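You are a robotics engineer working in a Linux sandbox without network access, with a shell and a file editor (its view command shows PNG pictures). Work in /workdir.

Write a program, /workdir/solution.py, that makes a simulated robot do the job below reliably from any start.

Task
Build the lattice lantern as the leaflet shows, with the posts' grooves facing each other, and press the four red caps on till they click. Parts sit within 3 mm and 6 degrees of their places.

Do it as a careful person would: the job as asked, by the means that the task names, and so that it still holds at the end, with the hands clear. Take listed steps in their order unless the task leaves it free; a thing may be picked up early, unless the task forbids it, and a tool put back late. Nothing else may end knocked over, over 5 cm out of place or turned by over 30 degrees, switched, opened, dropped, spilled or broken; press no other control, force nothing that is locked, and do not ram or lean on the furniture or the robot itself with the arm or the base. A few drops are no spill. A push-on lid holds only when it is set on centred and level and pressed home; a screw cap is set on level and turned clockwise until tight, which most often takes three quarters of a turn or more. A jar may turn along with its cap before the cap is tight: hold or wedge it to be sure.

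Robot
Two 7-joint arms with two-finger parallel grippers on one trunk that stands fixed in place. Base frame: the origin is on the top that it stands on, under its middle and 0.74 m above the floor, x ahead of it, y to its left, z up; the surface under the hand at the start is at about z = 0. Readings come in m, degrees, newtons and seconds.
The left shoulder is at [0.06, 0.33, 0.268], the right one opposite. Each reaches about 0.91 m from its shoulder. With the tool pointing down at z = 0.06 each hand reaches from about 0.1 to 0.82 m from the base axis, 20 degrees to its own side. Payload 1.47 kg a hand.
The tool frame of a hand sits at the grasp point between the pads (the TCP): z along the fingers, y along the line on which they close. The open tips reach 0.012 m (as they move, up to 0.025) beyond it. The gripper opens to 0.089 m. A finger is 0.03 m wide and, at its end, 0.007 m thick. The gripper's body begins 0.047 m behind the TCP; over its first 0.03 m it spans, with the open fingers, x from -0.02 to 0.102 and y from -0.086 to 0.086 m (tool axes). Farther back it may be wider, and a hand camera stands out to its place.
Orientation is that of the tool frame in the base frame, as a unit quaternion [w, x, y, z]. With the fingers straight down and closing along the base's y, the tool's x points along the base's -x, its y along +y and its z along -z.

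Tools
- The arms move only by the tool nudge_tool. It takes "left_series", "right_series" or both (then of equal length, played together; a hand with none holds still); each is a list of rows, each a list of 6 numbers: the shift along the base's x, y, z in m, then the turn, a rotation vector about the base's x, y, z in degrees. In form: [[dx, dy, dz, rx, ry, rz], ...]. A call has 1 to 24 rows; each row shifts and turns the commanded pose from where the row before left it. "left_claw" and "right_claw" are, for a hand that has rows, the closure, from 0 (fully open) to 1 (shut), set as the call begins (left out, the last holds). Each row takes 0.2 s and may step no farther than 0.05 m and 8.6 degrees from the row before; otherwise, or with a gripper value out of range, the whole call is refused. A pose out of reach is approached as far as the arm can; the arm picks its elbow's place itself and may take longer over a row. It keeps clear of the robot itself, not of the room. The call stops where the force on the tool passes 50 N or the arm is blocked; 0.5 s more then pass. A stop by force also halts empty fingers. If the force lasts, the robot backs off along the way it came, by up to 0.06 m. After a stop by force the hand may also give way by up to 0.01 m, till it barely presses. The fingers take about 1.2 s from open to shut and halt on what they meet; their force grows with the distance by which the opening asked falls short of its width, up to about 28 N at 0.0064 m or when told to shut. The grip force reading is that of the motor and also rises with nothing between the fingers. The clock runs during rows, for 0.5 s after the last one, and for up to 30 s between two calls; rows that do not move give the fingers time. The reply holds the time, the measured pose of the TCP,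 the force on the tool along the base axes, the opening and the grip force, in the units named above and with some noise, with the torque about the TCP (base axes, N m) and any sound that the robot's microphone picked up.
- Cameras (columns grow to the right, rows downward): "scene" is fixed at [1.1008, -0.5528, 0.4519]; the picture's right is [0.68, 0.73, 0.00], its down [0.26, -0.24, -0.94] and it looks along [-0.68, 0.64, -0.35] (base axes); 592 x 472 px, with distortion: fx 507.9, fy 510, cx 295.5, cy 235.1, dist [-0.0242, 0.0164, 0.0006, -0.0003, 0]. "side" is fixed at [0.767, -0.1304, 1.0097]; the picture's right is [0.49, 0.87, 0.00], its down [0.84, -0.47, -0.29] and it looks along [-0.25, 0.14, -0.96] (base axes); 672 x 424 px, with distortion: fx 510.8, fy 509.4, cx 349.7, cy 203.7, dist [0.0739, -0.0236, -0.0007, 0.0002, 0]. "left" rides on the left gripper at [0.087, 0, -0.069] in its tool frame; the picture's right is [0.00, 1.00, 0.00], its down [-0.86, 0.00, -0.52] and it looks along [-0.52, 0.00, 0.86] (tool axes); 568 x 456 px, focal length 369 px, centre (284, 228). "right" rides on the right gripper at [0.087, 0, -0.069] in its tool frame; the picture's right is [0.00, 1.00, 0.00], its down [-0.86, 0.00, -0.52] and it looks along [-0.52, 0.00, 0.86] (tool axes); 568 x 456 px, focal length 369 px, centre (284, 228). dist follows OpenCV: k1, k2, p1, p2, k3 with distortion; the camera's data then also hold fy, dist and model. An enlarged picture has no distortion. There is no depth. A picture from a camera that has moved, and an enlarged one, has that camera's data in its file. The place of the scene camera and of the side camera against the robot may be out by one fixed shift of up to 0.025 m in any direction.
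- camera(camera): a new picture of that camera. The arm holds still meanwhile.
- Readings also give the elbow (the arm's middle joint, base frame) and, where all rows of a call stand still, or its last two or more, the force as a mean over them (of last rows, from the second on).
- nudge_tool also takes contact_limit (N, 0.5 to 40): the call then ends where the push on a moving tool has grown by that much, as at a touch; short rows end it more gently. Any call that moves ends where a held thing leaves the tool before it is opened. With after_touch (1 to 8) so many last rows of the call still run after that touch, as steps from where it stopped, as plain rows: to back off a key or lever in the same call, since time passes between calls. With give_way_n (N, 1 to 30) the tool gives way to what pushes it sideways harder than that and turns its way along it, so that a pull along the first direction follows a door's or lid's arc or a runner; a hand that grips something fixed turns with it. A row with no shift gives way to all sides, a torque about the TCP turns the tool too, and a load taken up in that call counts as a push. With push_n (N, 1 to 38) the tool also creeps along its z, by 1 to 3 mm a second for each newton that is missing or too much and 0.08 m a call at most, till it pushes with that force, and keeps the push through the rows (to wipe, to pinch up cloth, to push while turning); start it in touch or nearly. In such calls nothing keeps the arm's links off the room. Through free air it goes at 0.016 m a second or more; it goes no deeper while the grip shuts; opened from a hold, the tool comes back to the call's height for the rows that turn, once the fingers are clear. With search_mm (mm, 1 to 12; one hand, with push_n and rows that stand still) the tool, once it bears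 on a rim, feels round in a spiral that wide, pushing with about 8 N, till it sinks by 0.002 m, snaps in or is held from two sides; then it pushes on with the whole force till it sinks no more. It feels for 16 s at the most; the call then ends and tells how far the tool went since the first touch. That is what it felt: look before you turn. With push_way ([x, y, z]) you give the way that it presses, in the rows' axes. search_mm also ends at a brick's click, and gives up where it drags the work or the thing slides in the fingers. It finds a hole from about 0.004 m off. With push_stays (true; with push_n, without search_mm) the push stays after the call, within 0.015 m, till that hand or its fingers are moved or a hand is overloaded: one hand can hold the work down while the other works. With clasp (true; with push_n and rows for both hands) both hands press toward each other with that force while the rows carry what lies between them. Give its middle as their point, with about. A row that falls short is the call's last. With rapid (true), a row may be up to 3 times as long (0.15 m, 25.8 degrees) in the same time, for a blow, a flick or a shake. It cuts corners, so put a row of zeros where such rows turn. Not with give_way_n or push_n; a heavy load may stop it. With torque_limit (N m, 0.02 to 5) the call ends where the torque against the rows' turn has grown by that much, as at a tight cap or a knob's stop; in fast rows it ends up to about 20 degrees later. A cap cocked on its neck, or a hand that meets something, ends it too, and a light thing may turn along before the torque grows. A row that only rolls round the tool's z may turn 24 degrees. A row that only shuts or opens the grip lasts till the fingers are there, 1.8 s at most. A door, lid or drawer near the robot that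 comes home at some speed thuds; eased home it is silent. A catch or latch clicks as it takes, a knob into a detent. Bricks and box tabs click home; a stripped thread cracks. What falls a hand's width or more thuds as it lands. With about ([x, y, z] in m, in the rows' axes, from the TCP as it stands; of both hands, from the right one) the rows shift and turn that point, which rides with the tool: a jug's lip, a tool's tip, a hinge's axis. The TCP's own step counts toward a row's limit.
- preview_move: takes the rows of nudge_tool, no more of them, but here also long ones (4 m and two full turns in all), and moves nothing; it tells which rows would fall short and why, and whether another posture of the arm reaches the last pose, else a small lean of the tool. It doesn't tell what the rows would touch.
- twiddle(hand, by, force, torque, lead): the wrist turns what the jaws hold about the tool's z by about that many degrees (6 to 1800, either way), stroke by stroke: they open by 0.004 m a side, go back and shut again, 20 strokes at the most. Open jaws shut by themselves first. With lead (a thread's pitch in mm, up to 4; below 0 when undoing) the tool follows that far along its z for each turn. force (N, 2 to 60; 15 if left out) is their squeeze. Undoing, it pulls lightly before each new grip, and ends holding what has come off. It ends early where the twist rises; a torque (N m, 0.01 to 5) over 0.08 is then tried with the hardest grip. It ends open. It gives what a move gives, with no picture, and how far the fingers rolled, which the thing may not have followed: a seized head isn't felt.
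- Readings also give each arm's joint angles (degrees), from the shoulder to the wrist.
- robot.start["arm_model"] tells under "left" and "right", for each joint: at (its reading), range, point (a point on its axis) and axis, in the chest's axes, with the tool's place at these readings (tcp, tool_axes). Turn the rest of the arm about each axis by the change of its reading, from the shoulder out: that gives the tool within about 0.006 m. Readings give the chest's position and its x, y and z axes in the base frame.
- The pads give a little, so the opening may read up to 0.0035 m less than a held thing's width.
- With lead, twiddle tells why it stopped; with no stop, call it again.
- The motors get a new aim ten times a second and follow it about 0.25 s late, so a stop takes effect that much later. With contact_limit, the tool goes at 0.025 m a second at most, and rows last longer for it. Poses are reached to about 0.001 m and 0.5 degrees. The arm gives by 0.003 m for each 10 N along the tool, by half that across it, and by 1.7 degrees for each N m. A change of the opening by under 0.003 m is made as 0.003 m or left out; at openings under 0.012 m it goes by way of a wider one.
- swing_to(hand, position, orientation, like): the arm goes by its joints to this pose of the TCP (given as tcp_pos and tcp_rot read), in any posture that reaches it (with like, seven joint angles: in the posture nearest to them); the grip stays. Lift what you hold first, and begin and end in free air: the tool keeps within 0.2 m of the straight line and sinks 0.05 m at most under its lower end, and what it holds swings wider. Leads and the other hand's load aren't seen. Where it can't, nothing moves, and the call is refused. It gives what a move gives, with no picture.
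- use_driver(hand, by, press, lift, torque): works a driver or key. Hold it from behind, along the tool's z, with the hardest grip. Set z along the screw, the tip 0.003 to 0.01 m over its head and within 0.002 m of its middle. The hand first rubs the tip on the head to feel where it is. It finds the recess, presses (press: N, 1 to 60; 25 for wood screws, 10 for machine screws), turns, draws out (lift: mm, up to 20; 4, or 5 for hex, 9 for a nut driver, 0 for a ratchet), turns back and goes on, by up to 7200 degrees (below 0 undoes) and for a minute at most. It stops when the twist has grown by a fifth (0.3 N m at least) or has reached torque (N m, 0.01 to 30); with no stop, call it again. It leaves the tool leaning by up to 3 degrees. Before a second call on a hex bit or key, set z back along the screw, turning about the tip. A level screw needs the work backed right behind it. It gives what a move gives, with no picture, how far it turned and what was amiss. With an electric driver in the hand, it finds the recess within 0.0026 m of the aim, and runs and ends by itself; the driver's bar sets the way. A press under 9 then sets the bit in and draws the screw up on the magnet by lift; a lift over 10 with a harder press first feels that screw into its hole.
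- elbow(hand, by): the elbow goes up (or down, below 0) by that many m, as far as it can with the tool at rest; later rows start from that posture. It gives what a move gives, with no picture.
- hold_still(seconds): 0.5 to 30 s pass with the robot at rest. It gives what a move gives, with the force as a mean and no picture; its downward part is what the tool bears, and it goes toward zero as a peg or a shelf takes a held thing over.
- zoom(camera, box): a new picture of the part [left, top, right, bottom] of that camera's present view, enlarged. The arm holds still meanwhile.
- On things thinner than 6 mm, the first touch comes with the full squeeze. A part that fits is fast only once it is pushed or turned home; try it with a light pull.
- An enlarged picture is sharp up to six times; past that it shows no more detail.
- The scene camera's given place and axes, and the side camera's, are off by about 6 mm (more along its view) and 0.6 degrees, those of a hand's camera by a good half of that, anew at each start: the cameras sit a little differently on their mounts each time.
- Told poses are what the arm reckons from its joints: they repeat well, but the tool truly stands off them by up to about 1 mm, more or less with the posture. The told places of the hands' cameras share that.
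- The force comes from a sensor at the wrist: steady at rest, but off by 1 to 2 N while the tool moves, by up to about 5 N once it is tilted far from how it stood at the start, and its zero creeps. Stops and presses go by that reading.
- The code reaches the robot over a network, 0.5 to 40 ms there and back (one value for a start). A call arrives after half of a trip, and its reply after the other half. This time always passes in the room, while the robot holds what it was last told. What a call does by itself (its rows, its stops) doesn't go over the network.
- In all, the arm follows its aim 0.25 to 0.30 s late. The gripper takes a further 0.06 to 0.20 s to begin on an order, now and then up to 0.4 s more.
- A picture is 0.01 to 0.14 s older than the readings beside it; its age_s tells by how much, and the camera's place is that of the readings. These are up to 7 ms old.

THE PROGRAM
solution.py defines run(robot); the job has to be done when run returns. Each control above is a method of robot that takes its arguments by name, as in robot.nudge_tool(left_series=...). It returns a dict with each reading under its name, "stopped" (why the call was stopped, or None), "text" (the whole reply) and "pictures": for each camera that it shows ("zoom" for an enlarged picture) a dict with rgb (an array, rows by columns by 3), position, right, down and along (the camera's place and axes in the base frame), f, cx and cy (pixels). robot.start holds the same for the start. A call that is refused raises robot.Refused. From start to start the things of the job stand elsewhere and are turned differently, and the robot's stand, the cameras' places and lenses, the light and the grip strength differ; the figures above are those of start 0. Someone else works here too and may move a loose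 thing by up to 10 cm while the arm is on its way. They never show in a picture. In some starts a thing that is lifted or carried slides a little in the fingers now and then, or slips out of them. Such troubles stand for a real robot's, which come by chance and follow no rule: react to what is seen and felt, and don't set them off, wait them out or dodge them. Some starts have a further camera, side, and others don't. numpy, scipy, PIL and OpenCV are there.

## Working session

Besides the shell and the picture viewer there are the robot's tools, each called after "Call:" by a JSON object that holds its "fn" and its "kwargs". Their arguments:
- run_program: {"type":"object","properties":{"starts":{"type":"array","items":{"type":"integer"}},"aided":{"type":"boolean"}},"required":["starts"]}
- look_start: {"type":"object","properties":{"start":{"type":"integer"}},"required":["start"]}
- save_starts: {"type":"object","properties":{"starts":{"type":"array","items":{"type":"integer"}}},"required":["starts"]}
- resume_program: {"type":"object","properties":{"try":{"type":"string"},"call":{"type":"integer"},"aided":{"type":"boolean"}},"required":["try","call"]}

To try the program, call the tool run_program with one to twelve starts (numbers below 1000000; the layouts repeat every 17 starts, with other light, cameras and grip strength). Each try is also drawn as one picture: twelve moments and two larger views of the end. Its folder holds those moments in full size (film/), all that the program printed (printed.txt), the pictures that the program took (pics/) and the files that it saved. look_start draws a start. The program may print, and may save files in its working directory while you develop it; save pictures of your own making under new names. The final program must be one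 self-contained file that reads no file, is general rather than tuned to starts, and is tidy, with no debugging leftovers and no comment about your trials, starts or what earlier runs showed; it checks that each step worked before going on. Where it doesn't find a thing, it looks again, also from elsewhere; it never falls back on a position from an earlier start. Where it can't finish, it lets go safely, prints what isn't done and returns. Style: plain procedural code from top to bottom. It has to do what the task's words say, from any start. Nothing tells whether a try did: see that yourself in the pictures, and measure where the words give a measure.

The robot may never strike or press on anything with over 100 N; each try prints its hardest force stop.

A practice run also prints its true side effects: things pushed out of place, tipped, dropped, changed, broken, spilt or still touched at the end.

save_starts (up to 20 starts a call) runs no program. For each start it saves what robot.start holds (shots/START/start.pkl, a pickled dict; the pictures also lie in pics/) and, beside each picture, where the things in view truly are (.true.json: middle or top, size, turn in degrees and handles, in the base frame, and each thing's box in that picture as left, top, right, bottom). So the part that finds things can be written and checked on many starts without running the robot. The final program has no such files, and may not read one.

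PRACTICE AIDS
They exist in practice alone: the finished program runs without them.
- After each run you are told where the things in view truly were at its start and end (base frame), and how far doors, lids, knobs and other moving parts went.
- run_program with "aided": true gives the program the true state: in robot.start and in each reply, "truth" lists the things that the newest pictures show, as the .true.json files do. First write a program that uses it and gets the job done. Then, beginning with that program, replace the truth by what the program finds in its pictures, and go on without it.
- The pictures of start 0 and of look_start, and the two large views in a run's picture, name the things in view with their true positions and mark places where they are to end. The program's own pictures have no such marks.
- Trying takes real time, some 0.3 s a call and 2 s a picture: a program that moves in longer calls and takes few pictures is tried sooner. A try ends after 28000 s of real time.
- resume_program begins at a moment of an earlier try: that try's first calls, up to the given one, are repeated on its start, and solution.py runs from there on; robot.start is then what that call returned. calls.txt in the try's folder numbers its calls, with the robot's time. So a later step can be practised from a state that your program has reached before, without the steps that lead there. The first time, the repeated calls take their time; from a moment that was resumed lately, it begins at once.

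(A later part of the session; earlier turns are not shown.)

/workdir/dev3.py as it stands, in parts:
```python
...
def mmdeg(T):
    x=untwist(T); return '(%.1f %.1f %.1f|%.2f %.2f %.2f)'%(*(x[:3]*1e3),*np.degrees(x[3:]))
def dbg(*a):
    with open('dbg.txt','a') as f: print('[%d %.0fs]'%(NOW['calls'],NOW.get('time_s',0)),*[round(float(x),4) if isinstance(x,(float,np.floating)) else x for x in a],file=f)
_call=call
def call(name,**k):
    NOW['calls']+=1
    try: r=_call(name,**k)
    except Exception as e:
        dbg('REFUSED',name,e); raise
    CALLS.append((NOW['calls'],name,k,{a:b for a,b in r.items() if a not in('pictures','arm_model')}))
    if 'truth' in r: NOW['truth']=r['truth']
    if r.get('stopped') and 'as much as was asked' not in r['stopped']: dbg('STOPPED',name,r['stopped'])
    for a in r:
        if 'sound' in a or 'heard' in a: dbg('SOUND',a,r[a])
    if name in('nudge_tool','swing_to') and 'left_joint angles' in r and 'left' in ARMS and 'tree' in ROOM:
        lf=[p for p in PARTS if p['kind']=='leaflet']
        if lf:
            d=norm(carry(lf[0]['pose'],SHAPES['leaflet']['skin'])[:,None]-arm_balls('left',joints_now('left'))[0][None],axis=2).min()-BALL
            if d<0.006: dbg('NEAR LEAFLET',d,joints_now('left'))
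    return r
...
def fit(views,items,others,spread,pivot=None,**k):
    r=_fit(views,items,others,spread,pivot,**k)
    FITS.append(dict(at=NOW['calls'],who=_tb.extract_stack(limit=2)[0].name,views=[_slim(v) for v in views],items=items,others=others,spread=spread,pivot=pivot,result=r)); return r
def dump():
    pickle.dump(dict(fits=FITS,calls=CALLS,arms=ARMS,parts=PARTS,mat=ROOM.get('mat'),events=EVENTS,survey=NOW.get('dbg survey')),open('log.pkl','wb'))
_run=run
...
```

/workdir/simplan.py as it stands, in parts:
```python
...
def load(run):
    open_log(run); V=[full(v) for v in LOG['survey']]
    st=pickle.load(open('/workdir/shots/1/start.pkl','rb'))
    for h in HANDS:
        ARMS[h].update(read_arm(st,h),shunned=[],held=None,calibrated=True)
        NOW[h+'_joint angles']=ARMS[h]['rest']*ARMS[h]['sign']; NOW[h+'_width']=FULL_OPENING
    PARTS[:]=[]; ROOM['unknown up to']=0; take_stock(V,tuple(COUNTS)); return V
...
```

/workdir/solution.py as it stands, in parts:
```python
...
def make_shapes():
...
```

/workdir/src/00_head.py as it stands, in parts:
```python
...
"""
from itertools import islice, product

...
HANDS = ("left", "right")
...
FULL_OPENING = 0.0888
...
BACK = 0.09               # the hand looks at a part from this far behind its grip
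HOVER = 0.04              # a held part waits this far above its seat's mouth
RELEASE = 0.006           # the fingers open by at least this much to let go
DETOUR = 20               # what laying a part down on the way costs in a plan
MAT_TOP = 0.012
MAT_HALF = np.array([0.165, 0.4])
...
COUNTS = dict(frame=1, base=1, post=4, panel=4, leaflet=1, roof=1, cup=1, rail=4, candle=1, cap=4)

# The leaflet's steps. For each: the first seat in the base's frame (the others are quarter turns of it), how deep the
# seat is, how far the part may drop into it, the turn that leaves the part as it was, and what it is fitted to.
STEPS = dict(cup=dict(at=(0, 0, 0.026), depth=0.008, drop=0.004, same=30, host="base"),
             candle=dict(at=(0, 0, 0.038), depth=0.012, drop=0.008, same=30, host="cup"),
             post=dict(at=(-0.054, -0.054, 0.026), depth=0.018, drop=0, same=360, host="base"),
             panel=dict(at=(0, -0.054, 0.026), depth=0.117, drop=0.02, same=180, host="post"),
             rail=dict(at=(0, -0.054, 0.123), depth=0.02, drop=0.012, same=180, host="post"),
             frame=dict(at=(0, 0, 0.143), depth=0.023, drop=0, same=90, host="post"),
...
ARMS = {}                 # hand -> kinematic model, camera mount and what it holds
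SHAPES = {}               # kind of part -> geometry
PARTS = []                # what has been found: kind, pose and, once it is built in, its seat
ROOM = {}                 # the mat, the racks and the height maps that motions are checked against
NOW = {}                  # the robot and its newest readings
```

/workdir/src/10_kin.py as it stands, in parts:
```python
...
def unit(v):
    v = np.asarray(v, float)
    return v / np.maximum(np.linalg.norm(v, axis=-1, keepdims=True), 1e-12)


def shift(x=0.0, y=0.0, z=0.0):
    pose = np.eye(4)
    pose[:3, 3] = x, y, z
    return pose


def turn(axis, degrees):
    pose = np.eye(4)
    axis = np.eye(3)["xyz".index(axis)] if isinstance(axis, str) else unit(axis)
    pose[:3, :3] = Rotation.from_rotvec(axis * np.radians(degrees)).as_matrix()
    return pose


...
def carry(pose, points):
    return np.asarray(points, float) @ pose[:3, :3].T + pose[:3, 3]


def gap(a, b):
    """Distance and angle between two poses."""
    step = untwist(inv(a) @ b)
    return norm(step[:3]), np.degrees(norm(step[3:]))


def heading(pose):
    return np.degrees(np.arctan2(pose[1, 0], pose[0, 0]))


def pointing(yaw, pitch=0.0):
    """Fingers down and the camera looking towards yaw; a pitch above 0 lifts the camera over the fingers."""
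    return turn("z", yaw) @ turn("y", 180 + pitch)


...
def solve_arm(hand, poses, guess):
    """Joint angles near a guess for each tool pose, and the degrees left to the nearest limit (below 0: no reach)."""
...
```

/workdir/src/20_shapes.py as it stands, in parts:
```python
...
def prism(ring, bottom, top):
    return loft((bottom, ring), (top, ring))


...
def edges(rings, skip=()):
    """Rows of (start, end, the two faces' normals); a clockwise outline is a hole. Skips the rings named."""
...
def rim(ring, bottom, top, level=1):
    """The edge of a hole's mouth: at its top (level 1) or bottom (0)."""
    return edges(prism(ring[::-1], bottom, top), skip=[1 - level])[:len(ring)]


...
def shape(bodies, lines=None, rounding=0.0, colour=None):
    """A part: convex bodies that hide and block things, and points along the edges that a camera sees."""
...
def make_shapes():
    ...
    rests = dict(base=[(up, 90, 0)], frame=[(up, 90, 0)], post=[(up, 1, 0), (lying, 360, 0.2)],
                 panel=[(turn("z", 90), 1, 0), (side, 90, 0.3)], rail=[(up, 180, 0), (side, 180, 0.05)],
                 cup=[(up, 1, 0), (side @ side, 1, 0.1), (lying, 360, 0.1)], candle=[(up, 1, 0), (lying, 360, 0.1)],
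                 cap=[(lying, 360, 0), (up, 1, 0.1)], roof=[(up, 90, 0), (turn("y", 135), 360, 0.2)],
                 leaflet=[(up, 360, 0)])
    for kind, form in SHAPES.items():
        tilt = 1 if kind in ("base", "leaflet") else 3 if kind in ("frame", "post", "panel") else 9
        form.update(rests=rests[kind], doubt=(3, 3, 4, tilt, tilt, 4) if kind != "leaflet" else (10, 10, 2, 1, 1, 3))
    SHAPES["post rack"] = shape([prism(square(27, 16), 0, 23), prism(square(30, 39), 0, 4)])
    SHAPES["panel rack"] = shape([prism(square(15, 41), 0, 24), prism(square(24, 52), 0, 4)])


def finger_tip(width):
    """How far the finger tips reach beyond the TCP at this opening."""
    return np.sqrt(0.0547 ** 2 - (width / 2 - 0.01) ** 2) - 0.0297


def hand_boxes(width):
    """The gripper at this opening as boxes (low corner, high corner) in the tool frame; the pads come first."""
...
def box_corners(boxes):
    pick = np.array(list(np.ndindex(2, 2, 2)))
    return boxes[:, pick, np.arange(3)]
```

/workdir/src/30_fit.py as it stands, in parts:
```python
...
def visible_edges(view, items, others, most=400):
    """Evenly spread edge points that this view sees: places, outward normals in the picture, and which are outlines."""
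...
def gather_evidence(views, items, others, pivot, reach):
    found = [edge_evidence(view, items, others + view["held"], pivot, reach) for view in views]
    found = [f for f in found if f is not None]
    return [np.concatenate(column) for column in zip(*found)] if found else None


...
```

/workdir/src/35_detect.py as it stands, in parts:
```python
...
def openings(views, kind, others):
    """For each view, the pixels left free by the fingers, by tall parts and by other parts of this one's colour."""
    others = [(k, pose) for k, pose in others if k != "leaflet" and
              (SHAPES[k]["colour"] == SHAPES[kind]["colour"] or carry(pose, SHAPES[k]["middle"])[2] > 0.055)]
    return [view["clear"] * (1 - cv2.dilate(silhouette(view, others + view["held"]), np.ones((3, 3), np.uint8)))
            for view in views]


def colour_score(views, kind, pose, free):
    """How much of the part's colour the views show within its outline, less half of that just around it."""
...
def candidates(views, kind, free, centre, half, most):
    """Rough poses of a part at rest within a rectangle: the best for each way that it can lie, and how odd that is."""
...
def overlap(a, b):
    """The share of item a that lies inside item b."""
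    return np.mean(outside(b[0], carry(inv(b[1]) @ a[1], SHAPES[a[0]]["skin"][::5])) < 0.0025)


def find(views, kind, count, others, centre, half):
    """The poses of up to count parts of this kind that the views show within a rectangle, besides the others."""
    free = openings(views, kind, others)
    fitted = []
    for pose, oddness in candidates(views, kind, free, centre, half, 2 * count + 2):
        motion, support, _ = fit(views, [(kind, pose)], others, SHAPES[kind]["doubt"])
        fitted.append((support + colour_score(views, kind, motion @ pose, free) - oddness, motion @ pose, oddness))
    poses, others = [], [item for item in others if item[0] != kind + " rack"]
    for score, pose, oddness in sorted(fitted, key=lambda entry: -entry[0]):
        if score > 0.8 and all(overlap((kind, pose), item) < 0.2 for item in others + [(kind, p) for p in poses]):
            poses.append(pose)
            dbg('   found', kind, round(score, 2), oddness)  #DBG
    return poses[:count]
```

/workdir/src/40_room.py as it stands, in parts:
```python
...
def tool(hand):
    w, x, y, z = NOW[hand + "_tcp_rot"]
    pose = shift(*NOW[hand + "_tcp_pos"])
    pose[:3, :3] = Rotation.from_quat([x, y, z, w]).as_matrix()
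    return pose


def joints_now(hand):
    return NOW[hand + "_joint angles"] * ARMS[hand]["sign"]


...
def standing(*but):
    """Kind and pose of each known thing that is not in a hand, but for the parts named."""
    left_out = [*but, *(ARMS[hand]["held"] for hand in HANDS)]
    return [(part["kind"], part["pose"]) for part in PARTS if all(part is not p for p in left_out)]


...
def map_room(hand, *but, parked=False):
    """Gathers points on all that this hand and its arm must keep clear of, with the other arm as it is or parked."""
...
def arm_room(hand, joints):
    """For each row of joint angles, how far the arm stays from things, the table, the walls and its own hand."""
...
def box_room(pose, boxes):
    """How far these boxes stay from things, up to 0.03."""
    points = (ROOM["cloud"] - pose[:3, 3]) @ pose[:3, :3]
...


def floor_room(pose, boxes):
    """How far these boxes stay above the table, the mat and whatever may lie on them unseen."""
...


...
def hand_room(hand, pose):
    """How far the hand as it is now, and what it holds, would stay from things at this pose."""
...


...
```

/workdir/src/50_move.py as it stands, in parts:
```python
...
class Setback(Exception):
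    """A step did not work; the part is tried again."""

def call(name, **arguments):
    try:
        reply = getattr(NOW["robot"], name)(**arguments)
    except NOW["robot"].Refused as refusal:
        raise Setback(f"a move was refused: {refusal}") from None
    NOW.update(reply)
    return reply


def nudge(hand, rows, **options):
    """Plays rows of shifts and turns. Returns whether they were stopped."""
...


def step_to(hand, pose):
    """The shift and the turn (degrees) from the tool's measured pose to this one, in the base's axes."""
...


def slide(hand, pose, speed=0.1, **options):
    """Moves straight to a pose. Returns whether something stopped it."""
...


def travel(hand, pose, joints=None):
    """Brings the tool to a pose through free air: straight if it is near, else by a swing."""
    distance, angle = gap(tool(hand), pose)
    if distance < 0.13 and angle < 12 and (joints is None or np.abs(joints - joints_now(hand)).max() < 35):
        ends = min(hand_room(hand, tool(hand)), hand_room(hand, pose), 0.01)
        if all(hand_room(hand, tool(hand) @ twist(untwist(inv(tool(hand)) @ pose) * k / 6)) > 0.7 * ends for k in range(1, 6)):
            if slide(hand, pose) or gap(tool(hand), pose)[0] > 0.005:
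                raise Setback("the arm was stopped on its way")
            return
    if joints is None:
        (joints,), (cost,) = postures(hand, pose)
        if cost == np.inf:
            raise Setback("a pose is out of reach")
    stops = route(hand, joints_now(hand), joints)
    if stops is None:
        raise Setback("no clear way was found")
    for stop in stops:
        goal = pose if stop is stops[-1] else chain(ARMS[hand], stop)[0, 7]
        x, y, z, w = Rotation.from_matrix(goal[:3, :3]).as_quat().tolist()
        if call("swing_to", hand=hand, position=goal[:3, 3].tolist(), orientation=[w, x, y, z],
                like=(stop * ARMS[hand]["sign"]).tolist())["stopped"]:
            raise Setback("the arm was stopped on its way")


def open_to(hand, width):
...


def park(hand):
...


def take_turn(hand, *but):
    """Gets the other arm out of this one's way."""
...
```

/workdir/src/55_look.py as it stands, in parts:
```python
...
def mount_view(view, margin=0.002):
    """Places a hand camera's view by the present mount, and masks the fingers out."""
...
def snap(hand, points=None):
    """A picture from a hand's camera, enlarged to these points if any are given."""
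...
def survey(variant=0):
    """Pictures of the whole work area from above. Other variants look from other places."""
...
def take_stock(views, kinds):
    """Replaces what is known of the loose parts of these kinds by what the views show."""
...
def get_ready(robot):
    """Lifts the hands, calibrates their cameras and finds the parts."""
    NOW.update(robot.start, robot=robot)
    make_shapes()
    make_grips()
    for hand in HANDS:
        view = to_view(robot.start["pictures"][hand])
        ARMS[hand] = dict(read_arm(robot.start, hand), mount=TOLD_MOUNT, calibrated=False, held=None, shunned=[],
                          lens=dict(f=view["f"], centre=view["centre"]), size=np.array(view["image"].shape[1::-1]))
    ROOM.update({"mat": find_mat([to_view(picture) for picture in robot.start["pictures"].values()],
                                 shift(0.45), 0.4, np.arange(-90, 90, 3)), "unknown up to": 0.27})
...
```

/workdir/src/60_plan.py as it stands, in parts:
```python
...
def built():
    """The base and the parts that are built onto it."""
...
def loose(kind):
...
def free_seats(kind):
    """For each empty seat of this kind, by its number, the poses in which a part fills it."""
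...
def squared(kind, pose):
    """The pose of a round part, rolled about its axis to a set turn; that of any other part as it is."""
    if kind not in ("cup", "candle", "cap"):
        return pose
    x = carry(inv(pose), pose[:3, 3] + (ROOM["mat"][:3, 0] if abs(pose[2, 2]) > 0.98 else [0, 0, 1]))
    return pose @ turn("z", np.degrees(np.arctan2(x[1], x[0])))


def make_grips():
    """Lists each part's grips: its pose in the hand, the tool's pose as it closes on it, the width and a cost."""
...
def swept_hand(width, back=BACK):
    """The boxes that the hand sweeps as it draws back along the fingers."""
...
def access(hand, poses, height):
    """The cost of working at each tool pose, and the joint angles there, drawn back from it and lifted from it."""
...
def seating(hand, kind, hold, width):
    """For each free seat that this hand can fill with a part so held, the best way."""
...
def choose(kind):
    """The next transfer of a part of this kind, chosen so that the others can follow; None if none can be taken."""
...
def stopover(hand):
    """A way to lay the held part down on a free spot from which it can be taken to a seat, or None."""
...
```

```bash
cd /workdir && python - <<'E'
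p='src/35_detect.py'; s=open(p).read()
a=s.index('def find(views')
s=s[:a]+'''def turn_grooves(views, pose, others):
    """The post's pose, turned so that its grooves lie where the views show them."""
    poses, scores = [pose @ turn("z", yaw) for yaw in (0, 90, 180, 270)], []
    for turned in poses:
        evidence = gather_evidence(views, [("grooves", turned)], others, turned, 4)
        _, strength, offset, _, pixel = evidence or [np.zeros((1, 1))] * 5
        scores.append((strength * (np.abs(offset) < np.maximum(0.0006 / (pixel + 1e-9), 1).reshape(-1, 1))).max(axis=1).mean())
    dbg("   grooves", (np.array(scores) * 100).round())  #DBG
    return poses[np.argmax(scores)]


def find(views, kind, count, others, centre, half, guesses=()):
    """The poses of up to count parts of this kind that the views show within a rectangle, besides the others."""
    free = openings(views, kind, others)
    fitted = []
    for pose, oddness in [*guesses, *candidates(views, kind, free, centre, half, 2 * count + 2)]:
        motion, support, _ = fit(views, [(kind, pose)], others, SHAPES[kind]["doubt"])
        fitted.append((support + colour_score(views, kind, motion @ pose, free) - oddness, motion @ pose, oddness))
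    dbg('   scores', kind, [(round(float(f[0]), 2), f[2]) for f in fitted]) if guesses else 0  #DBG
    poses, rivals = [], [item for item in others if item[0] != kind + " rack"]
    for score, pose, oddness in sorted(fitted, key=lambda entry: -entry[0]):
        if score > 0.8 and all(overlap((kind, pose), item) < 0.2 for item in rivals + [(kind, p) for p in poses]):
            poses.append(pose)
    return [turn_grooves(views, pose, others) if kind == "post" else pose for pose in poses[:count]]


'''
open(p,'w').write(s)
p='src/20_shapes.py'; s=open(p).read()
s=s.replace('''    SHAPES["post rack"] =''','''    SHAPES["grooves"] = shape(SHAPES["post"]["bodies"], [edges(prism(section, 95, 117), [0])], 0.4, "walnut")
    SHAPES["post rack"] =''')
open(p,'w').write(s)
E
cat > src/65_measure.py <<'E'
# ---------------------------------------------------------------- measuring from close by

def can_slide(hand, pose, room=0.006):
    """Whether the tool can stand at this nearby pose, with the arm bent much as it is now."""
    joints, spare = solve_arm(hand, pose, joints_now(hand))
    return (spare[0] > -4 and np.abs(joints - joints_now(hand)).max() < 60 and arm_room(hand, joints)[0] > 0.005
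            and hand_room(hand, pose) > room)


def look_twice(hand, points):
    """Two pictures, enlarged to these points, from a little to either side of where the hand is."""
    middle, views = tool(hand), []
    for side in (1, -1):
        poses = (middle @ shift(y=side * reach) for reach in (0.025, 0.012))
        glide(hand, next((pose for pose in poses if can_slide(hand, pose)), middle))
        views.append(snap(hand, points))
    return views


def around(kind, pose, margin):
    """The corners of a box round the part."""
    corners = SHAPES[kind]["corners"]
    return carry(pose, box_corners(np.array([[corners.min(axis=0) - margin, corners.max(axis=0) + margin]]))[0])


def like(kind, pose, old):
    """The pose, turned in one of the ways that leave the part as it is, so that it comes nearest to an old one."""
    flips = [np.eye(4)] + [shift(z=2 * SHAPES[kind]["middle"][2]) @ turn("x", 180)] * (kind in ("rail", "panel"))
    yaws = range(0, 360, 1 if kind in ROUND else STEPS[kind]["same"])
    return max((pose @ flip @ turn("z", yaw) for flip in flips for yaw in yaws), key=lambda p: np.vdot(p[:3, :3], old[:3, :3]))


def apart(kind, a, b):
    """The distance between the middles of a part at two poses, and the angle between them."""
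    middle = shift(*SHAPES[kind]["middle"])
    return gap(a @ middle, like(kind, b, a) @ middle)


def measure_part(hand, part):
    """Measures the part in front of the hand. Returns whether it is there."""
    kind, pose = part["kind"], part["pose"]
    views = look_twice(hand, around(kind, pose, 0.012))
    near = shift(*carry(pose, SHAPES[kind]["middle"])[:2]) @ turn("z", heading(ROOM["mat"]))
    poses = find(views, kind, 1, standing(part), near, (0.01, 0.01), [(pose, 0)])
    dbg("measured", kind, mmdeg(pose), "->", *map(mmdeg, poses), versus(kind, poses))  #DBG
    if poses:
        part["pose"] = like(kind, poses[0], pose)
    return bool(poses)


def measure_hold(hand):
    """Measures how the part sits between the fingers."""
    arm = ARMS[hand]
    kind = arm["held"]["kind"]
    view = dict(snap(hand, around(kind, tool(hand) @ arm["hold"], 0.006)), held=[])
    pose, pads = view["tool"] @ arm["hold"], view["tool"] @ shift(z=0.012)
    fits = [fit([view], [(kind, pose)], [], spread, pads) for spread in ((1, 0.5, 2, 0.7, 2, 1.5), (5, 1, 7, 1.5, 10, 4))]
    motion, support, _ = fits[int(fits[1][1] > fits[0][1] + 0.1)]
    dbg("hold", kind, *[(mmdeg(inv(pads) @ f[0] @ pads), round(float(f[1]), 2)) for f in fits], versus(kind, [pose, motion @ pose]))  #DBG
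    if support > 0.4:
        arm["hold"] = inv(view["tool"]) @ motion @ pose
    return support > 0.4


def anchors(kind, goal):
    """The built parts that a seat is made of, each with the point where the new part first meets it."""
    corners, found = SHAPES[kind]["corners"], []
    for part in built():
        if part["kind"] == STEPS[kind]["host"]:
            middle = carry(inv(goal), part["pose"][:3, 3])[:2]
            nearest = np.clip(middle, corners.min(axis=0)[:2], corners.max(axis=0)[:2])
            mouth = corners[:, 2].min() + STEPS[kind]["depth"]
            found.append((norm(middle - nearest), part, carry(goal, [*nearest, mouth])))
    return [(part, point) for distance, part, point in found if distance < min(entry[0] for entry in found) + 0.02]


def sight_of(hand, pose, hosts):
    """How many points on the hosts' edges, near their anchors, the camera would see from this tool pose."""
    arm = ARMS[hand]
    view = mount_view(dict(arm["lens"], hand=hand, tool=pose, width=NOW[hand + "_width"], image=np.empty(arm["size"][::-1])))
    parts = [part for part, _ in hosts]
    others = standing(*parts) + [(arm["held"]["kind"], pose @ arm["hold"])]
    points = visible_edges(view, [(part["kind"], part["pose"]) for part in parts], others, 10000)[0]
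    return sum(np.sqrt(np.sum(norm(points - anchor, axis=1) < 0.05)) for _, anchor in hosts)


def measure_lantern(views):
    """Moves all that is built to where the views show it. Returns whether they do."""
    parts = built()
    items = [(part["kind"], part["pose"]) for part in parts]
    pivot = loose("base")[0]["pose"] @ shift(z=0.026)
    fits = [fit(views, items, standing(*parts), (wide, wide, 1, 0.02, 0.02, 0.7 * wide), pivot) for wide in (1.5, 6)]
    motion, support, _ = fits[int(fits[1][1] > fits[0][1] + 0.1)]
    dbg("lantern", *[(mmdeg(inv(pivot) @ f[0] @ pivot), round(float(f[1]), 2)) for f in fits])  #DBG
    for part in parts if support > 0.35 else []:
        part["pose"] = motion @ part["pose"]
    return support > 0.35


def measure_seat(hand, kind, goal):
    """Where a seat, thought to be at goal, truly is, from pictures taken with the part held over it."""
    arm, base = ARMS[hand], loose("base")[0]
    home, hosts = inv(base["pose"]) @ goal, anchors(kind, goal)
    poses = [shift(z=STEPS[kind]["depth"] + up) @ goal @ inv(arm["hold"]) @ shift(z=-back)
             for back in (0, 0.05, 0.1) for up in (HOVER, 0.02)]
    poses = [tool(hand)] + [pose for pose in poses if can_slide(hand, pose, 0.01)]
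    sights = np.array([sight_of(hand, pose, hosts) for pose in poses])
    glide(hand, poses[np.argmax(sights >= 0.8 * sights.max())])
    whole = STEPS[kind]["host"] in ("base", "frame")
    points = [around(part["kind"], part["pose"], 0) if whole else anchor + 0.03 * np.r_[np.eye(3), -np.eye(3)] for part, anchor in hosts]
    views = look_twice(hand, np.concatenate(points))
    if not measure_lantern(views):
        raise Lost("the lantern is not where it was")
    goal = base["pose"] @ home
    planned, seen = [], []
    for part, anchor in anchors(kind, goal):
        motion = np.eye(4)
        if part is not base:
            change, support, _ = fit(views, [(part["kind"], part["pose"])], standing(part), (1, 1, 0.5, 0.3, 0.3, 2), shift(*anchor))
            part["pose"] = change @ part["pose"] if support > 0.4 else part["pose"]
            motion = like(part["kind"], part["pose"], base["pose"] @ part["home"]) @ inv(base["pose"] @ part["home"])
            dbg("  host", part["kind"], mmdeg(shift(*-anchor) @ change @ shift(*anchor)), support, "total", mmdeg(shift(*-anchor) @ motion @ shift(*anchor)), versus(part["kind"], [part["pose"]]))  #DBG
        planned.extend(anchor + 0.003 * np.r_[np.eye(3)[:2], -np.eye(3)[:2]])
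        seen.extend(carry(motion, planned[-4:]))
    before, after = np.mean(planned, axis=0), np.mean(seen, axis=0)
    spin = np.vdot((planned - before) @ [1, 1j, 0], (seen - after) @ [1, 1j, 0])
    dbg("seat", kind, "sights", sights, "moved", (after - before) * 1000, np.angle(spin, deg=True), "base", versus("base", [base["pose"]]))  #DBG
    return shift(*after) @ turn("z", np.angle(spin, deg=True)) @ shift(*-before) @ goal, home


E
cat > src/70_steps.py <<'E'
# ---------------------------------------------------------------- taking and fitting a part

def push_on(hand):
    """The force on the tool at rest."""
    nudge(hand, [[0] * 6] * 2)
    return np.array(NOW[hand + "_contact_force"])


def advance(hand, pose, limit, speed=0.025):
    """Moves to a pose, but stops at a push of limit newtons. Returns how far short of the pose the tool ends."""
    start = tool(hand)
    slide(hand, pose, speed, contact_limit=limit)
    return (pose - tool(hand))[:3, 3] @ unit((pose - start)[:3, 3])


def withdraw(hand, distance=BACK):
    """Draws the hand back along its fingers."""
    slide(hand, tool(hand) @ shift(z=-distance), 0.06)


def lift(hand, height):
    """Raises the hand by up to this much, as far as the arm reaches."""
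    for rise in np.arange(height, 0.005, -0.02):
        joints, spare = solve_arm(hand, shift(z=rise) @ tool(hand), joints_now(hand))
        if spare[0] > -2 and arm_room(hand, joints)[0] > 0.005:
            return glide(hand, shift(z=rise) @ tool(hand), 0.06)


def fetch(way):
    """Takes a part in the way planned."""
    hand, part = way["hand"], way["part"]
    arm, kind, planned = ARMS[hand], part["kind"], part["pose"]
    dbg("FETCH", kind, hand, "seat", way["seat"], "cost", way["cost"], "hold", mmdeg(way["hold"]), "open", way["opening"])  #DBG
    take_turn(hand)
    open_to(hand, FULL_OPENING)
    with shunning(hand, planned @ way["grab"]):
        travel(hand, planned @ way["grab"] @ shift(z=-BACK), way["joints"])
    if not measure_part(hand, part):
        raise Lost(f"the {kind} is not where it was")
    grab = part["pose"] @ way["grab"]
    map_room(hand, part)
    distance, angle = apart(kind, planned, part["pose"])
    if (distance > 0.012 or angle > 12 or box_room(grab, swept_hand(way["opening"])) < 0.001
            or floor_room(grab, hand_boxes(way["width"])) < 0.0003):
        raise Setback(f"the {kind} lies otherwise than it seemed")
    glide(hand, grab @ shift(z=-BACK))
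    open_to(hand, way["opening"])
    try:
        with shunning(hand, grab):
            close_in(hand, part, grab, way["width"])
    except Setback:
        open_to(hand, way["opening"])
        slide(hand, grab @ shift(z=-BACK), 0.06)
        raise
    arm.update(held=part, hold=way["hold"], width=way["width"], seat=way["seat"])
    lift(hand, 0.05 + np.ptp(carry(part["pose"], SHAPES[kind]["corners"])[:, 2]))


def close_in(hand, part, grab, width):
    """Brings the open fingers round a part, after a last look at it, and shuts them."""
    kind = part["kind"]
    glide(hand, grab @ shift(z=-0.045))
    view = snap(hand, around(kind, part["pose"], 0.006))
    motion, support, _ = fit([view], [(kind, part["pose"])], standing(part), (1.5, 1.5, 0.5, 0.5, 0.5, 2))
    dbg("last look", apart(kind, part["pose"], motion @ part["pose"])[0] * 1000, support)  #DBG
    if support < 0.3 or apart(kind, part["pose"], motion @ part["pose"])[0] > 0.003:
        raise Setback(f"the {kind} has moved")
    if advance(hand, grab @ shift(z=-0.004), 5) > 0.002 or advance(hand, grab, 5, 0.008) > 0.002:
        raise Setback(f"the fingers met something beside the {kind}")
    nudge(hand, [[0] * 6], **{hand + "_claw": 1.0})
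    dbg("gripped", NOW[hand + "_width"], "off", step_to(hand, grab) * [1e3, 1e3, 1e3, 1, 1, 1], NOW[hand + "_contact_force"])  #DBG
    if abs(NOW[hand + "_width"] - width) > 0.0035:
        raise Setback(f"the fingers did not close on the {kind} as they should")


def let_go(hand):
    """Opens the fingers as far as there is room for and draws them back."""
    arm = ARMS[hand]
    arm["held"]["pose"] = tool(hand) @ arm["hold"]
    widths = [min(arm["width"] + play, FULL_OPENING) for play in (0.024, 0.014, RELEASE)]
    open_to(hand, next((width for width in widths if box_room(tool(hand), swept_hand(width)) > 0.002), widths[-1]))
    arm["held"] = None
    withdraw(hand)


def feel_in(hand, kind, goal):
    """Lowers the held part into its seat's mouth, trying a little to each side where it lands on the rim."""
    depth, pose = STEPS[kind]["depth"], goal @ inv(ARMS[hand]["hold"])
    for x, y in TRIALS:
        aim = shift(*goal[:3, :3] @ [x, y, 0] * STEPS[kind]["play"]) @ pose
        for above in (0.008, 0.004, 0.002):
            glide(hand, shift(z=depth + above) @ aim, 0.04)
        free = push_on(hand)
        off = step_to(hand, shift(z=depth + 0.002) @ aim) * [1e3, 1e3, 1e3, 1, 1, 1]  #DBG
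        short = advance(hand, shift(z=depth - 0.006) @ aim, 3, 0.003)
        dbg("feel", (x, y), "off", off, "sunk", 6 - short * 1000, "force", push_on(hand) - free, (np.array(NOW[hand + "_moment"]) * 100))  #DBG
        if short < 0.003:
            return aim, free
        slide(hand, shift(z=0.006) @ tool(hand), 0.03)
    raise Setback(f"the {kind} did not go in")


def push_home(hand, kind, aim, free, rise):
    """Lowers a part that has entered its seat until it is home, or as far as the fingers may go."""
    end = shift(z=rise if rise else -0.0015) @ aim
    while tool(hand)[2, 3] > end[2, 3] + 0.007:
        if advance(hand, shift(z=max(tool(hand)[2, 3] - end[2, 3] - 0.03, 0.004)) @ end, 8) > 0.0015:
            break
    for limit in (5, 15, 15):
        short = advance(hand, end, limit, 0.005)
        push = push_on(hand)[2] - free[2]
        dbg("push", limit, "short", short * 1000, "force", np.array(NOW[hand + "_contact_force"]) - free)  #DBG
        if short < 0.0028 or push > 30:
            break
    nudge(hand, [[0, 0, max(push, 0) / STIFFNESS, 0, 0, 0]])


def press(hand, part):
    """Presses a part down from above with the shut fingers. Returns whether it clicked."""
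    kind = part["kind"]
    top = carry(part["pose"], [0, 0.055 * (kind == "frame"), SHAPES[kind]["corners"][:, 2].max()])
    poses = np.array([shift(*top) @ pointing(heading(part["pose"]) + yaw) @ shift(z=-finger_tip(0)) for yaw in range(0, 360, 30)])
    ways = []
    for side in HANDS:
        map_room(side, part, parked=True)
        costs, (_, back, _) = access(side, poses, 0.02)
        ways += [dict(hand=side, pose=pose, joints=joints, cost=cost + 0.5 * (side != hand))
                 for pose, joints, cost in zip(poses, back, costs) if box_room(pose, swept_hand(0)) > 0.003]
    way = min(ways, key=cost_of, default=dict(cost=np.inf))
    if way["cost"] == np.inf:
        raise Setback(f"the {kind} cannot be pressed")
    hand = way["hand"]
    take_turn(hand)
    open_to(hand, 0)
    travel(hand, way["pose"] @ shift(z=-BACK), way["joints"])
    for back in (0.02, 0.006):
        glide(hand, way["pose"] @ shift(z=-back))
    NOW["clicks"] = 0
    advance(hand, way["pose"] @ shift(z=0.03), 38 if kind == "cap" else 20, 0.006)
    dbg("pressed", kind, hand, "by", (way["pose"][2, 3] - tool(hand)[2, 3]) * 1000, push_on(hand), NOW["clicks"])  #DBG
    slide(hand, way["pose"] @ shift(z=-BACK), 0.06)
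    return hand, NOW["clicks"] > 0


def seated(hand, part, home):
    """How far a part that has just been let go is from its seat: sideways, upwards and by its turn."""
    kind = part["kind"]
    map_room(hand)
    if box_room(tool(hand), hand_boxes(FULL_OPENING)) > 0.005:
        open_to(hand, FULL_OPENING)
    goal = loose("base")[0]["pose"] @ home
    views = look_twice(hand, around(kind, goal, 0.008))
    fits = [(*fit(views, [(kind, pose)], standing(part), (1.5, 1.5, 2.5, 1.5, 1.5, 2))[:2], pose) for pose in (goal, part["pose"])]
    motion, support, pose = max(fits, key=lambda entry: entry[1])
    part["pose"] = motion @ pose
    off = carry(part["pose"], SHAPES[kind]["middle"]) - carry(goal, SHAPES[kind]["middle"])
    dbg("seated", kind, off * 1000, apart(kind, goal, part["pose"])[1], [round(float(f[1]), 2) for f in fits], versus(kind, [part["pose"]]))  #DBG
    if support < 0.35:
        raise Lost(f"the {kind} is not seen in its seat")
    return norm(off[:2]), off[2], apart(kind, goal, part["pose"])[1]


def deliver(hand):
    """Builds the held part in, or lays it down where it can be taken better."""
    arm = ARMS[hand]
    part, kind = arm["held"], arm["held"]["kind"]
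    take_turn(hand)
    ways = seating(hand, kind, arm["hold"], arm["width"])
    if not ways or arm["seat"] is None:
        return lay_down(hand)
    seat = arm["seat"] if arm["seat"] in ways else min(ways, key=lambda number: ways[number]["cost"])
    way, depth = ways[seat], STEPS[kind]["depth"]
    dbg("DELIVER", kind, "seat", seat, "rise", way["rise"], "q", way["joints"].round())  #DBG
    with shunning(hand, way["goal"] @ inv(arm["hold"])):
        travel(hand, shift(z=depth + HOVER) @ way["goal"] @ inv(arm["hold"]), way["joints"])
    goal, home = measure_seat(hand, kind, way["goal"])
    glide(hand, shift(z=depth + 0.02) @ goal @ inv(arm["hold"]))
    if not measure_hold(hand):
        raise Setback(f"the {kind} is not seen in the hand")
    NOW["clicks"] = 0
    try:
        push_home(hand, kind, *feel_in(hand, kind, goal), way["rise"])
    except Setback:
        lift(hand, HOVER)
        raise
    let_go(hand)
    clicked = NOW["clicks"] > 0
    for _ in range(3):
        aside, proud, angle = seated(hand, part, home)
        if aside < 0.0025 and abs(proud) < 0.0016 and angle < 4.5 and (clicked or kind != "cap"):
            return part.update(seat=seat, home=home)
        if aside > 0.004 or angle > 12:
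            break
        hand, clicked = press(hand, part)
    raise Setback(f"the {kind} does not sit right")


def lay_down(hand):
    """Lays the held part on a free spot of the mat."""
    arm, way = ARMS[hand], stopover(hand)
    if way is None:
        raise Setback("there is no free spot")
    part = arm["held"]
    dbg("LAY DOWN", mmdeg(way["goal"]), way["rise"])  #DBG
    map_room(hand)
    with shunning(hand, way["goal"] @ inv(arm["hold"])):
        travel(hand, shift(z=0.02 + HOVER) @ way["goal"] @ inv(arm["hold"]), way["joints"])
    measure_hold(hand)
    pose = shift(z=way["rise"]) @ way["goal"] @ inv(arm["hold"])
    advance(hand, shift(z=0.005) @ pose, 5)
    advance(hand, pose, 3, 0.005)
    let_go(hand)
    part["pose"] = squared(part["kind"], way["goal"])


E
cat > src/80_run.py <<'E'
# ---------------------------------------------------------------- the job

def holder():
    """The hand that holds a part, or None. A part that has left the fingers is forgotten."""
    for hand in HANDS:
        arm = ARMS[hand]
        if arm["held"]:
            push_on(hand)
            if NOW[hand + "_width"] > max(arm["width"] / 3, 0.003):
                return hand
            print(f"The {arm['held']['kind']} slipped out of the fingers.")
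            PARTS[:] = [part for part in PARTS if part is not arm["held"]]
            arm["held"] = None
    return None


def look_again(variant):
    """Surveys the work area anew, and finds the lantern and the loose parts in it."""
    views = survey(variant)
    measure_lantern(views)
    take_stock(views, tuple(kind for kind in COUNTS if kind not in ("base", "leaflet")))


def build(kind):
    """Fits all parts of one kind. Returns whether it could."""
    lost, surveys = False, 0
    for _ in range(8 + 5 * COUNTS[kind]):
        if not free_seats(kind):
            break
        try:
            hand = holder()
            if lost or not loose(kind):
                lost, surveys = False, surveys + 1
                look_again(surveys - 1)
            elif hand:
                deliver(hand)
            else:
                way = choose(kind)
                if way is None:
                    raise Lost(f"no {kind} can be gripped where it lies")
                fetch(way)
        except Setback as setback:
            print(f"Trying again: {setback}.")
            dbg("SETBACK", setback)  #DBG
            lost = isinstance(setback, Lost)
    return not free_seats(kind)


def run(robot):
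    get_ready(robot)
    for kind in STEPS:
        if not build(kind):
            print("not done", kind)
            break
    for hand in HANDS:
        park(hand)
E
python - <<'E'
p='src/50_move.py'; s=open(p).read()
s=s.replace('''def call(name''','''class Lost(Setback):
    """A thing is not where it should be; the work area is surveyed again."""


@contextmanager
def shunning(hand, pose):
    """After a setback on the way to this tool pose, later plans prefer other poses."""
    try:
        yield
    except Setback:
        ARMS[hand]["shunned"].append(pose)
        raise


def call(name''')
s=s.replace('''    NOW.update(reply)
''','''    NOW.update(reply, clicks=NOW["clicks"] + ("click" in reply["text"]))
''')
s=s.replace('''def travel(''','''def glide(hand, pose, speed=0.1):
    """Moves straight to a pose through free air."""
    if slide(hand, pose, speed):
        raise Setback("the arm was stopped on its way")


def travel(''')
s=s.replace('''            if slide(hand, pose) or gap(tool(hand), pose)[0] > 0.005:
                raise Setback("the arm was stopped on its way")
            return
''','''            glide(hand, pose)
            if gap(tool(hand), pose)[0] < 0.005:
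                return
''')
open(p,'w').write(s)
p='src/55_look.py'; s=open(p).read()
s=s.replace('NOW.update(robot.start, robot=robot)','NOW.update(robot.start, robot=robot, clicks=0)')
open(p,'w').write(s)
p='src/60_plan.py'; s=open(p).read()
s=s.replace('("cup", "candle", "cap")','ROUND')
open(p,'w').write(s)
p='src/00_head.py'; s=open(p).read()
s=s.replace('from itertools','from contextlib import contextmanager\nfrom itertools')
s=s.replace('MAT_TOP = 0.012','STIFFNESS = 3300          # newtons for each metre that the arm gives\nMAT_TOP = 0.012')
s=s.replace('''
# The leaflet's steps.''','''ROUND = ("cup", "candle", "cap")
TRIALS = [(0, 0), (0, 1), (0, -1), (1, 0), (-1, 0), (1, 1), (-1, -1), (1, -1), (-1, 1), (0, 2), (0, -2), (2, 0), (-2, 0)]

# The leaflet's steps.''')
for k,v in dict(cup=0.0012,candle=0.0015,post=0.0012,panel=0.0007,rail=0.0007,frame=0.0015,cap=0.0012,roof=0.002).items():
    import re
    s=re.sub(r'(%s=dict\(at=\([^)]*\), depth=[0-9.]+,)'%k,r'\1 play=%s,'%v,s)
open(p,'w').write(s)
p='dev3.py'; s=open(p).read()
s=s.replace('''_call=call''','''_KIND={'oak lantern base':'base','red candle cup':'cup','battery candle':'candle','grooved walnut post':'post','lattice panel':'panel','maple rail':'rail','oak top frame':'frame'}
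def versus(kind,poses):
    out=''
    for p in poses:
        m=carry(p,SHAPES[kind]['middle']); ts=[t for t in NOW.get('truth',[]) if _KIND.get(t['name'])==kind and 'centre' in t]
        if ts:
            t=min(ts,key=lambda t:norm(m-t['centre'])); out+=' vs truth %s yaw %.1f'%(((m-t['centre'])*1e3).round(1).tolist(),(heading(p)-t.get('yaw',0)+45)%90-45)
    return out
_call=call''')
s=s.replace('''    for a in r:
        if 'sound' in a or 'heard' in a: dbg('SOUND',a,r[a])
''','''    for a in r:
        if 'sound' in a or 'heard' in a: dbg('SOUND',a,r[a])
    for l in r['text'].split('\\n'):
        if any(w in l.lower() for w in('click','thud','sound','heard','microph')): dbg('TEXT',l)
''')
open(p,'w').write(s)
E
grep -n "play=" src/00_head.py; ./build.sh; python - <<'E'
import json,pickle
t=json.load(open('/workdir/shots/1/pics/000_side.true.json')) if False else None
import glob
f=glob.glob('/workdir/shots/1/**/*.true.json',recursive=True)[0]; print(str(json.load(open(f)))[:900])
E
```

```text
36:STEPS = dict(cup=dict(at=(0, 0, 0.026), depth=0.008, play=0.0012, drop=0.004, same=30, host="base"),
37:             candle=dict(at=(0, 0, 0.038), depth=0.012, play=0.0015, drop=0.008, same=30, host="cup"),
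38:             post=dict(at=(-0.054, -0.054, 0.026), depth=0.018, play=0.0012, drop=0, same=360, host="base"),
39:             panel=dict(at=(0, -0.054, 0.026), depth=0.117, play=0.0007, drop=0.02, same=180, host="post"),
40:             rail=dict(at=(0, -0.054, 0.123), depth=0.02, play=0.0007, drop=0.012, same=180, host="post"),
41:             frame=dict(at=(0, 0, 0.143), depth=0.023, play=0.0015, drop=0, same=90, host="post"),
42:             cap=dict(at=(-0.054, -0.054, 0.153), depth=0.013, play=0.0012, drop=0.006, same=15, host="post"),
43:             roof=dict(at=(0, 0, 0.145), depth=0.008, play=0.002, drop=0, same=90, host="frame"))
1734 solution.py
{'time_s': 0.0, 'things': [{'name': 'oak lantern base', 'centre': [0.425, 0.02, 0.029], 'size': [0.152, 0.152, 0.034], 'yaw': 90.0, 'tilt': 0, 'foot_top_z': [0.012, 0.046], 'box': [317, 160, 411, 249]}, {'name': 'red candle cup', 'centre': [0.623, -0.314, 0.024], 'size': [0.051, 0.051, 0.024], 'yaw': -145.0, 'tilt': 0, 'foot_top_z': [0.012, 0.036], 'box': [143, 260, 175, 290]}, {'name': 'battery candle', 'centre': [0.579, 0.143, 0.037], 'size': [0.038, 0.038, 0.049], 'yaw': -99.0, 'tilt': 0, 'foot_top_z': [0.012, 0.061], 'box': [410, 279, 433, 305]}, {'name': 'grooved walnut post', 'centre': [0.546, -0.305, 0.096], 'size': [0.02, 0.02, 0.158], 'yaw': 90.0, 'tilt': 0, 'foot_top_z': [0.017, 0.175], 'box': [148, 199, 184, 240]}, {'name': 'lattice panel', 'centre': [0.492, 0.325, 0.064], 'size': [0.097, 0.006, 0.097], 'yaw': 90.0, 'tilt': 0, 'foot_top_z': [0.016, 0.113], 'box': [500, 238, 57
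```

```bash
cd /workdir && python - <<'E'
p='dev3.py'; s=open(p).read()
s=s.replace('''def dump():''','''import copy as _copy
SNAPS={}; MAXSET=8; RESUME=None
_holder=holder
def holder():
    SNAPS[NOW['calls']]=_copy.deepcopy((PARTS,ARMS,{k:v for k,v in ROOM.items() if k not in('tree','cloud')}))
    dbg('-- checkpoint')
    if NOW.get('setbacks',0)>MAXSET: raise RuntimeError('too many setbacks')
    return _holder()
_get_ready=get_ready
def get_ready(robot):
    if not RESUME: return _get_ready(robot)
    P,A,R=pickle.load(open('/workdir/runs/%s/log.pkl'%RESUME[0],'rb'))['snaps'][RESUME[1]]
    PARTS[:]=P; ARMS.update(A); ROOM.update(R); NOW.update(robot.start,robot=robot,clicks=0,calls=RESUME[1]); make_shapes(); make_grips(); nudge('left',[[0]*6])
def dump():''')
s=s.replace("events=EVENTS,","snaps=SNAPS,")
s=s.replace('''def dbg(*a):
''','''def dbg(*a):
    if a[0]=='SETBACK': NOW['setbacks']=NOW.get('setbacks',0)+1
''')
open(p,'w').write(s)
E
cat > build.sh <<'E'
#!/bin/sh
# ./build.sh ['extra python line']
cd /workdir; cat src/*.py dev3.py > solution.py; echo "${1:-}" >> solution.py; python -m py_compile solution.py && wc -l solution.py
E
./build.sh 'MAXSET=5'
```

```text
1749 solution.py
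```

Call:
{"fn": "run_program", "kwargs": {"starts": [1], "aided": true}}

```text
start 1: the program ran to its end; ended at 596 s after 483 calls; force stops 0; side effects: lantern panel4 is still touched; picture: runs/012_start1/film.png
truly, at the start (base frame, m): oak lantern base middle [0.425, 0.02, 0.029], turned 90.0 degrees; red candle cup middle [0.623, -0.314, 0.024], turned -145.0 degrees; battery candle middle [0.579, 0.143, 0.037], turned -99.0 degrees; grooved walnut post middle [0.546, -0.305, 0.096], turned 90.0 degrees; lattice panel middle [0.492, 0.325, 0.064], turned 90.0 degrees; maple rail middle [0.32, 0.162, 0.022], turned -137.0 degrees; grooved walnut post middle [0.492, -0.305, 0.096], turned 90.0 degrees; lattice panel middle [0.444, 0.325, 0.064], turned 90.0 degrees; maple rail middle [0.404, 0.21, 0.022], turned -105.0 degrees; grooved walnut post middle [0.438, -0.305, 0.096], turned 90.0 degrees; lattice panel middle [0.396, 0.325, 0.064], turned 90.0 degrees; maple rail middle [0.444, 0.185, 0.022], turned 90.0 degrees; grooved walnut post middle [0.384, -0.305, 0.096], turned 90.0 degrees; lattice panel middle [0.348, 0.325, 0.064], turned 90.0 degrees; maple rail middle [0.492, 0.185, 0.022], turned 90.0 degrees; oak top frame middle [0.41, -0.163, 0.017], turned 90.0 degrees
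truly, at the end (base frame, m): oak lantern base middle [0.425, 0.02, 0.029], turned 90.0 degrees; red candle cup middle [0.425, 0.02, 0.05], turned 95.0 degrees; battery candle middle [0.425, 0.02, 0.076], turned -38.0 degrees; grooved walnut post middle [0.479, 0.074, 0.098], turned -180.0 degrees; lattice panel middle [0.425, 0.075, 0.086], turned 0.0 degrees; maple rail middle [0.32, 0.162, 0.022], turned -137.0 degrees; grooved walnut post middle [0.371, -0.034, 0.098], turned 0.0 degrees; lattice panel middle [0.425, -0.034, 0.086], turned 0.0 degrees; maple rail middle [0.404, 0.21, 0.022], turned -105.0 degrees; grooved walnut post middle [0.479, -0.034, 0.098], turned 90.0 degrees; lattice panel middle [0.396, 0.325, 0.064], turned 90.0 degrees; maple rail middle [0.444, 0.185, 0.022], turned 90.0 degrees; grooved walnut post middle [0.371, 0.074, 0.098], turned -90.0 degrees; lattice panel middle [0.347, 0.325, 0.211], turned 90.0 degrees; maple rail middle [0.492, 0.185, 0.022], turned 90.0 degrees; oak top frame middle [0.41, -0.163, 0.017], turned 90.0 degrees
Trying again: no clear way was found.
Trying again: no clear way was found.
Trying again: no clear way was found.
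Trying again: no clear way was found.
Trying again: no clear way was found.
Trying again: no clear way was found.
Traceback (most recent call last):
  File "solution.py", line 1746, in run
    try: _run(robot)
         ~~~~^^^^^^^
  File "solution.py", line 1681, in run
    if not build(kind):
           ~~~~~^^^^^^
  File "solution.py", line 1660, in build
    hand = holder()
  File "solution.py", line 1734, in holder
    if NOW.get('setbacks',0)>MAXSET: raise RuntimeError('too many setbacks')
                                     ^^^^^^^^^^^^^^^^^^^^^^^^^^^^^^^^^^^^^^^
RuntimeError: too many setbacks

real 650 cpu 82 calls 483 sim 595.7
```

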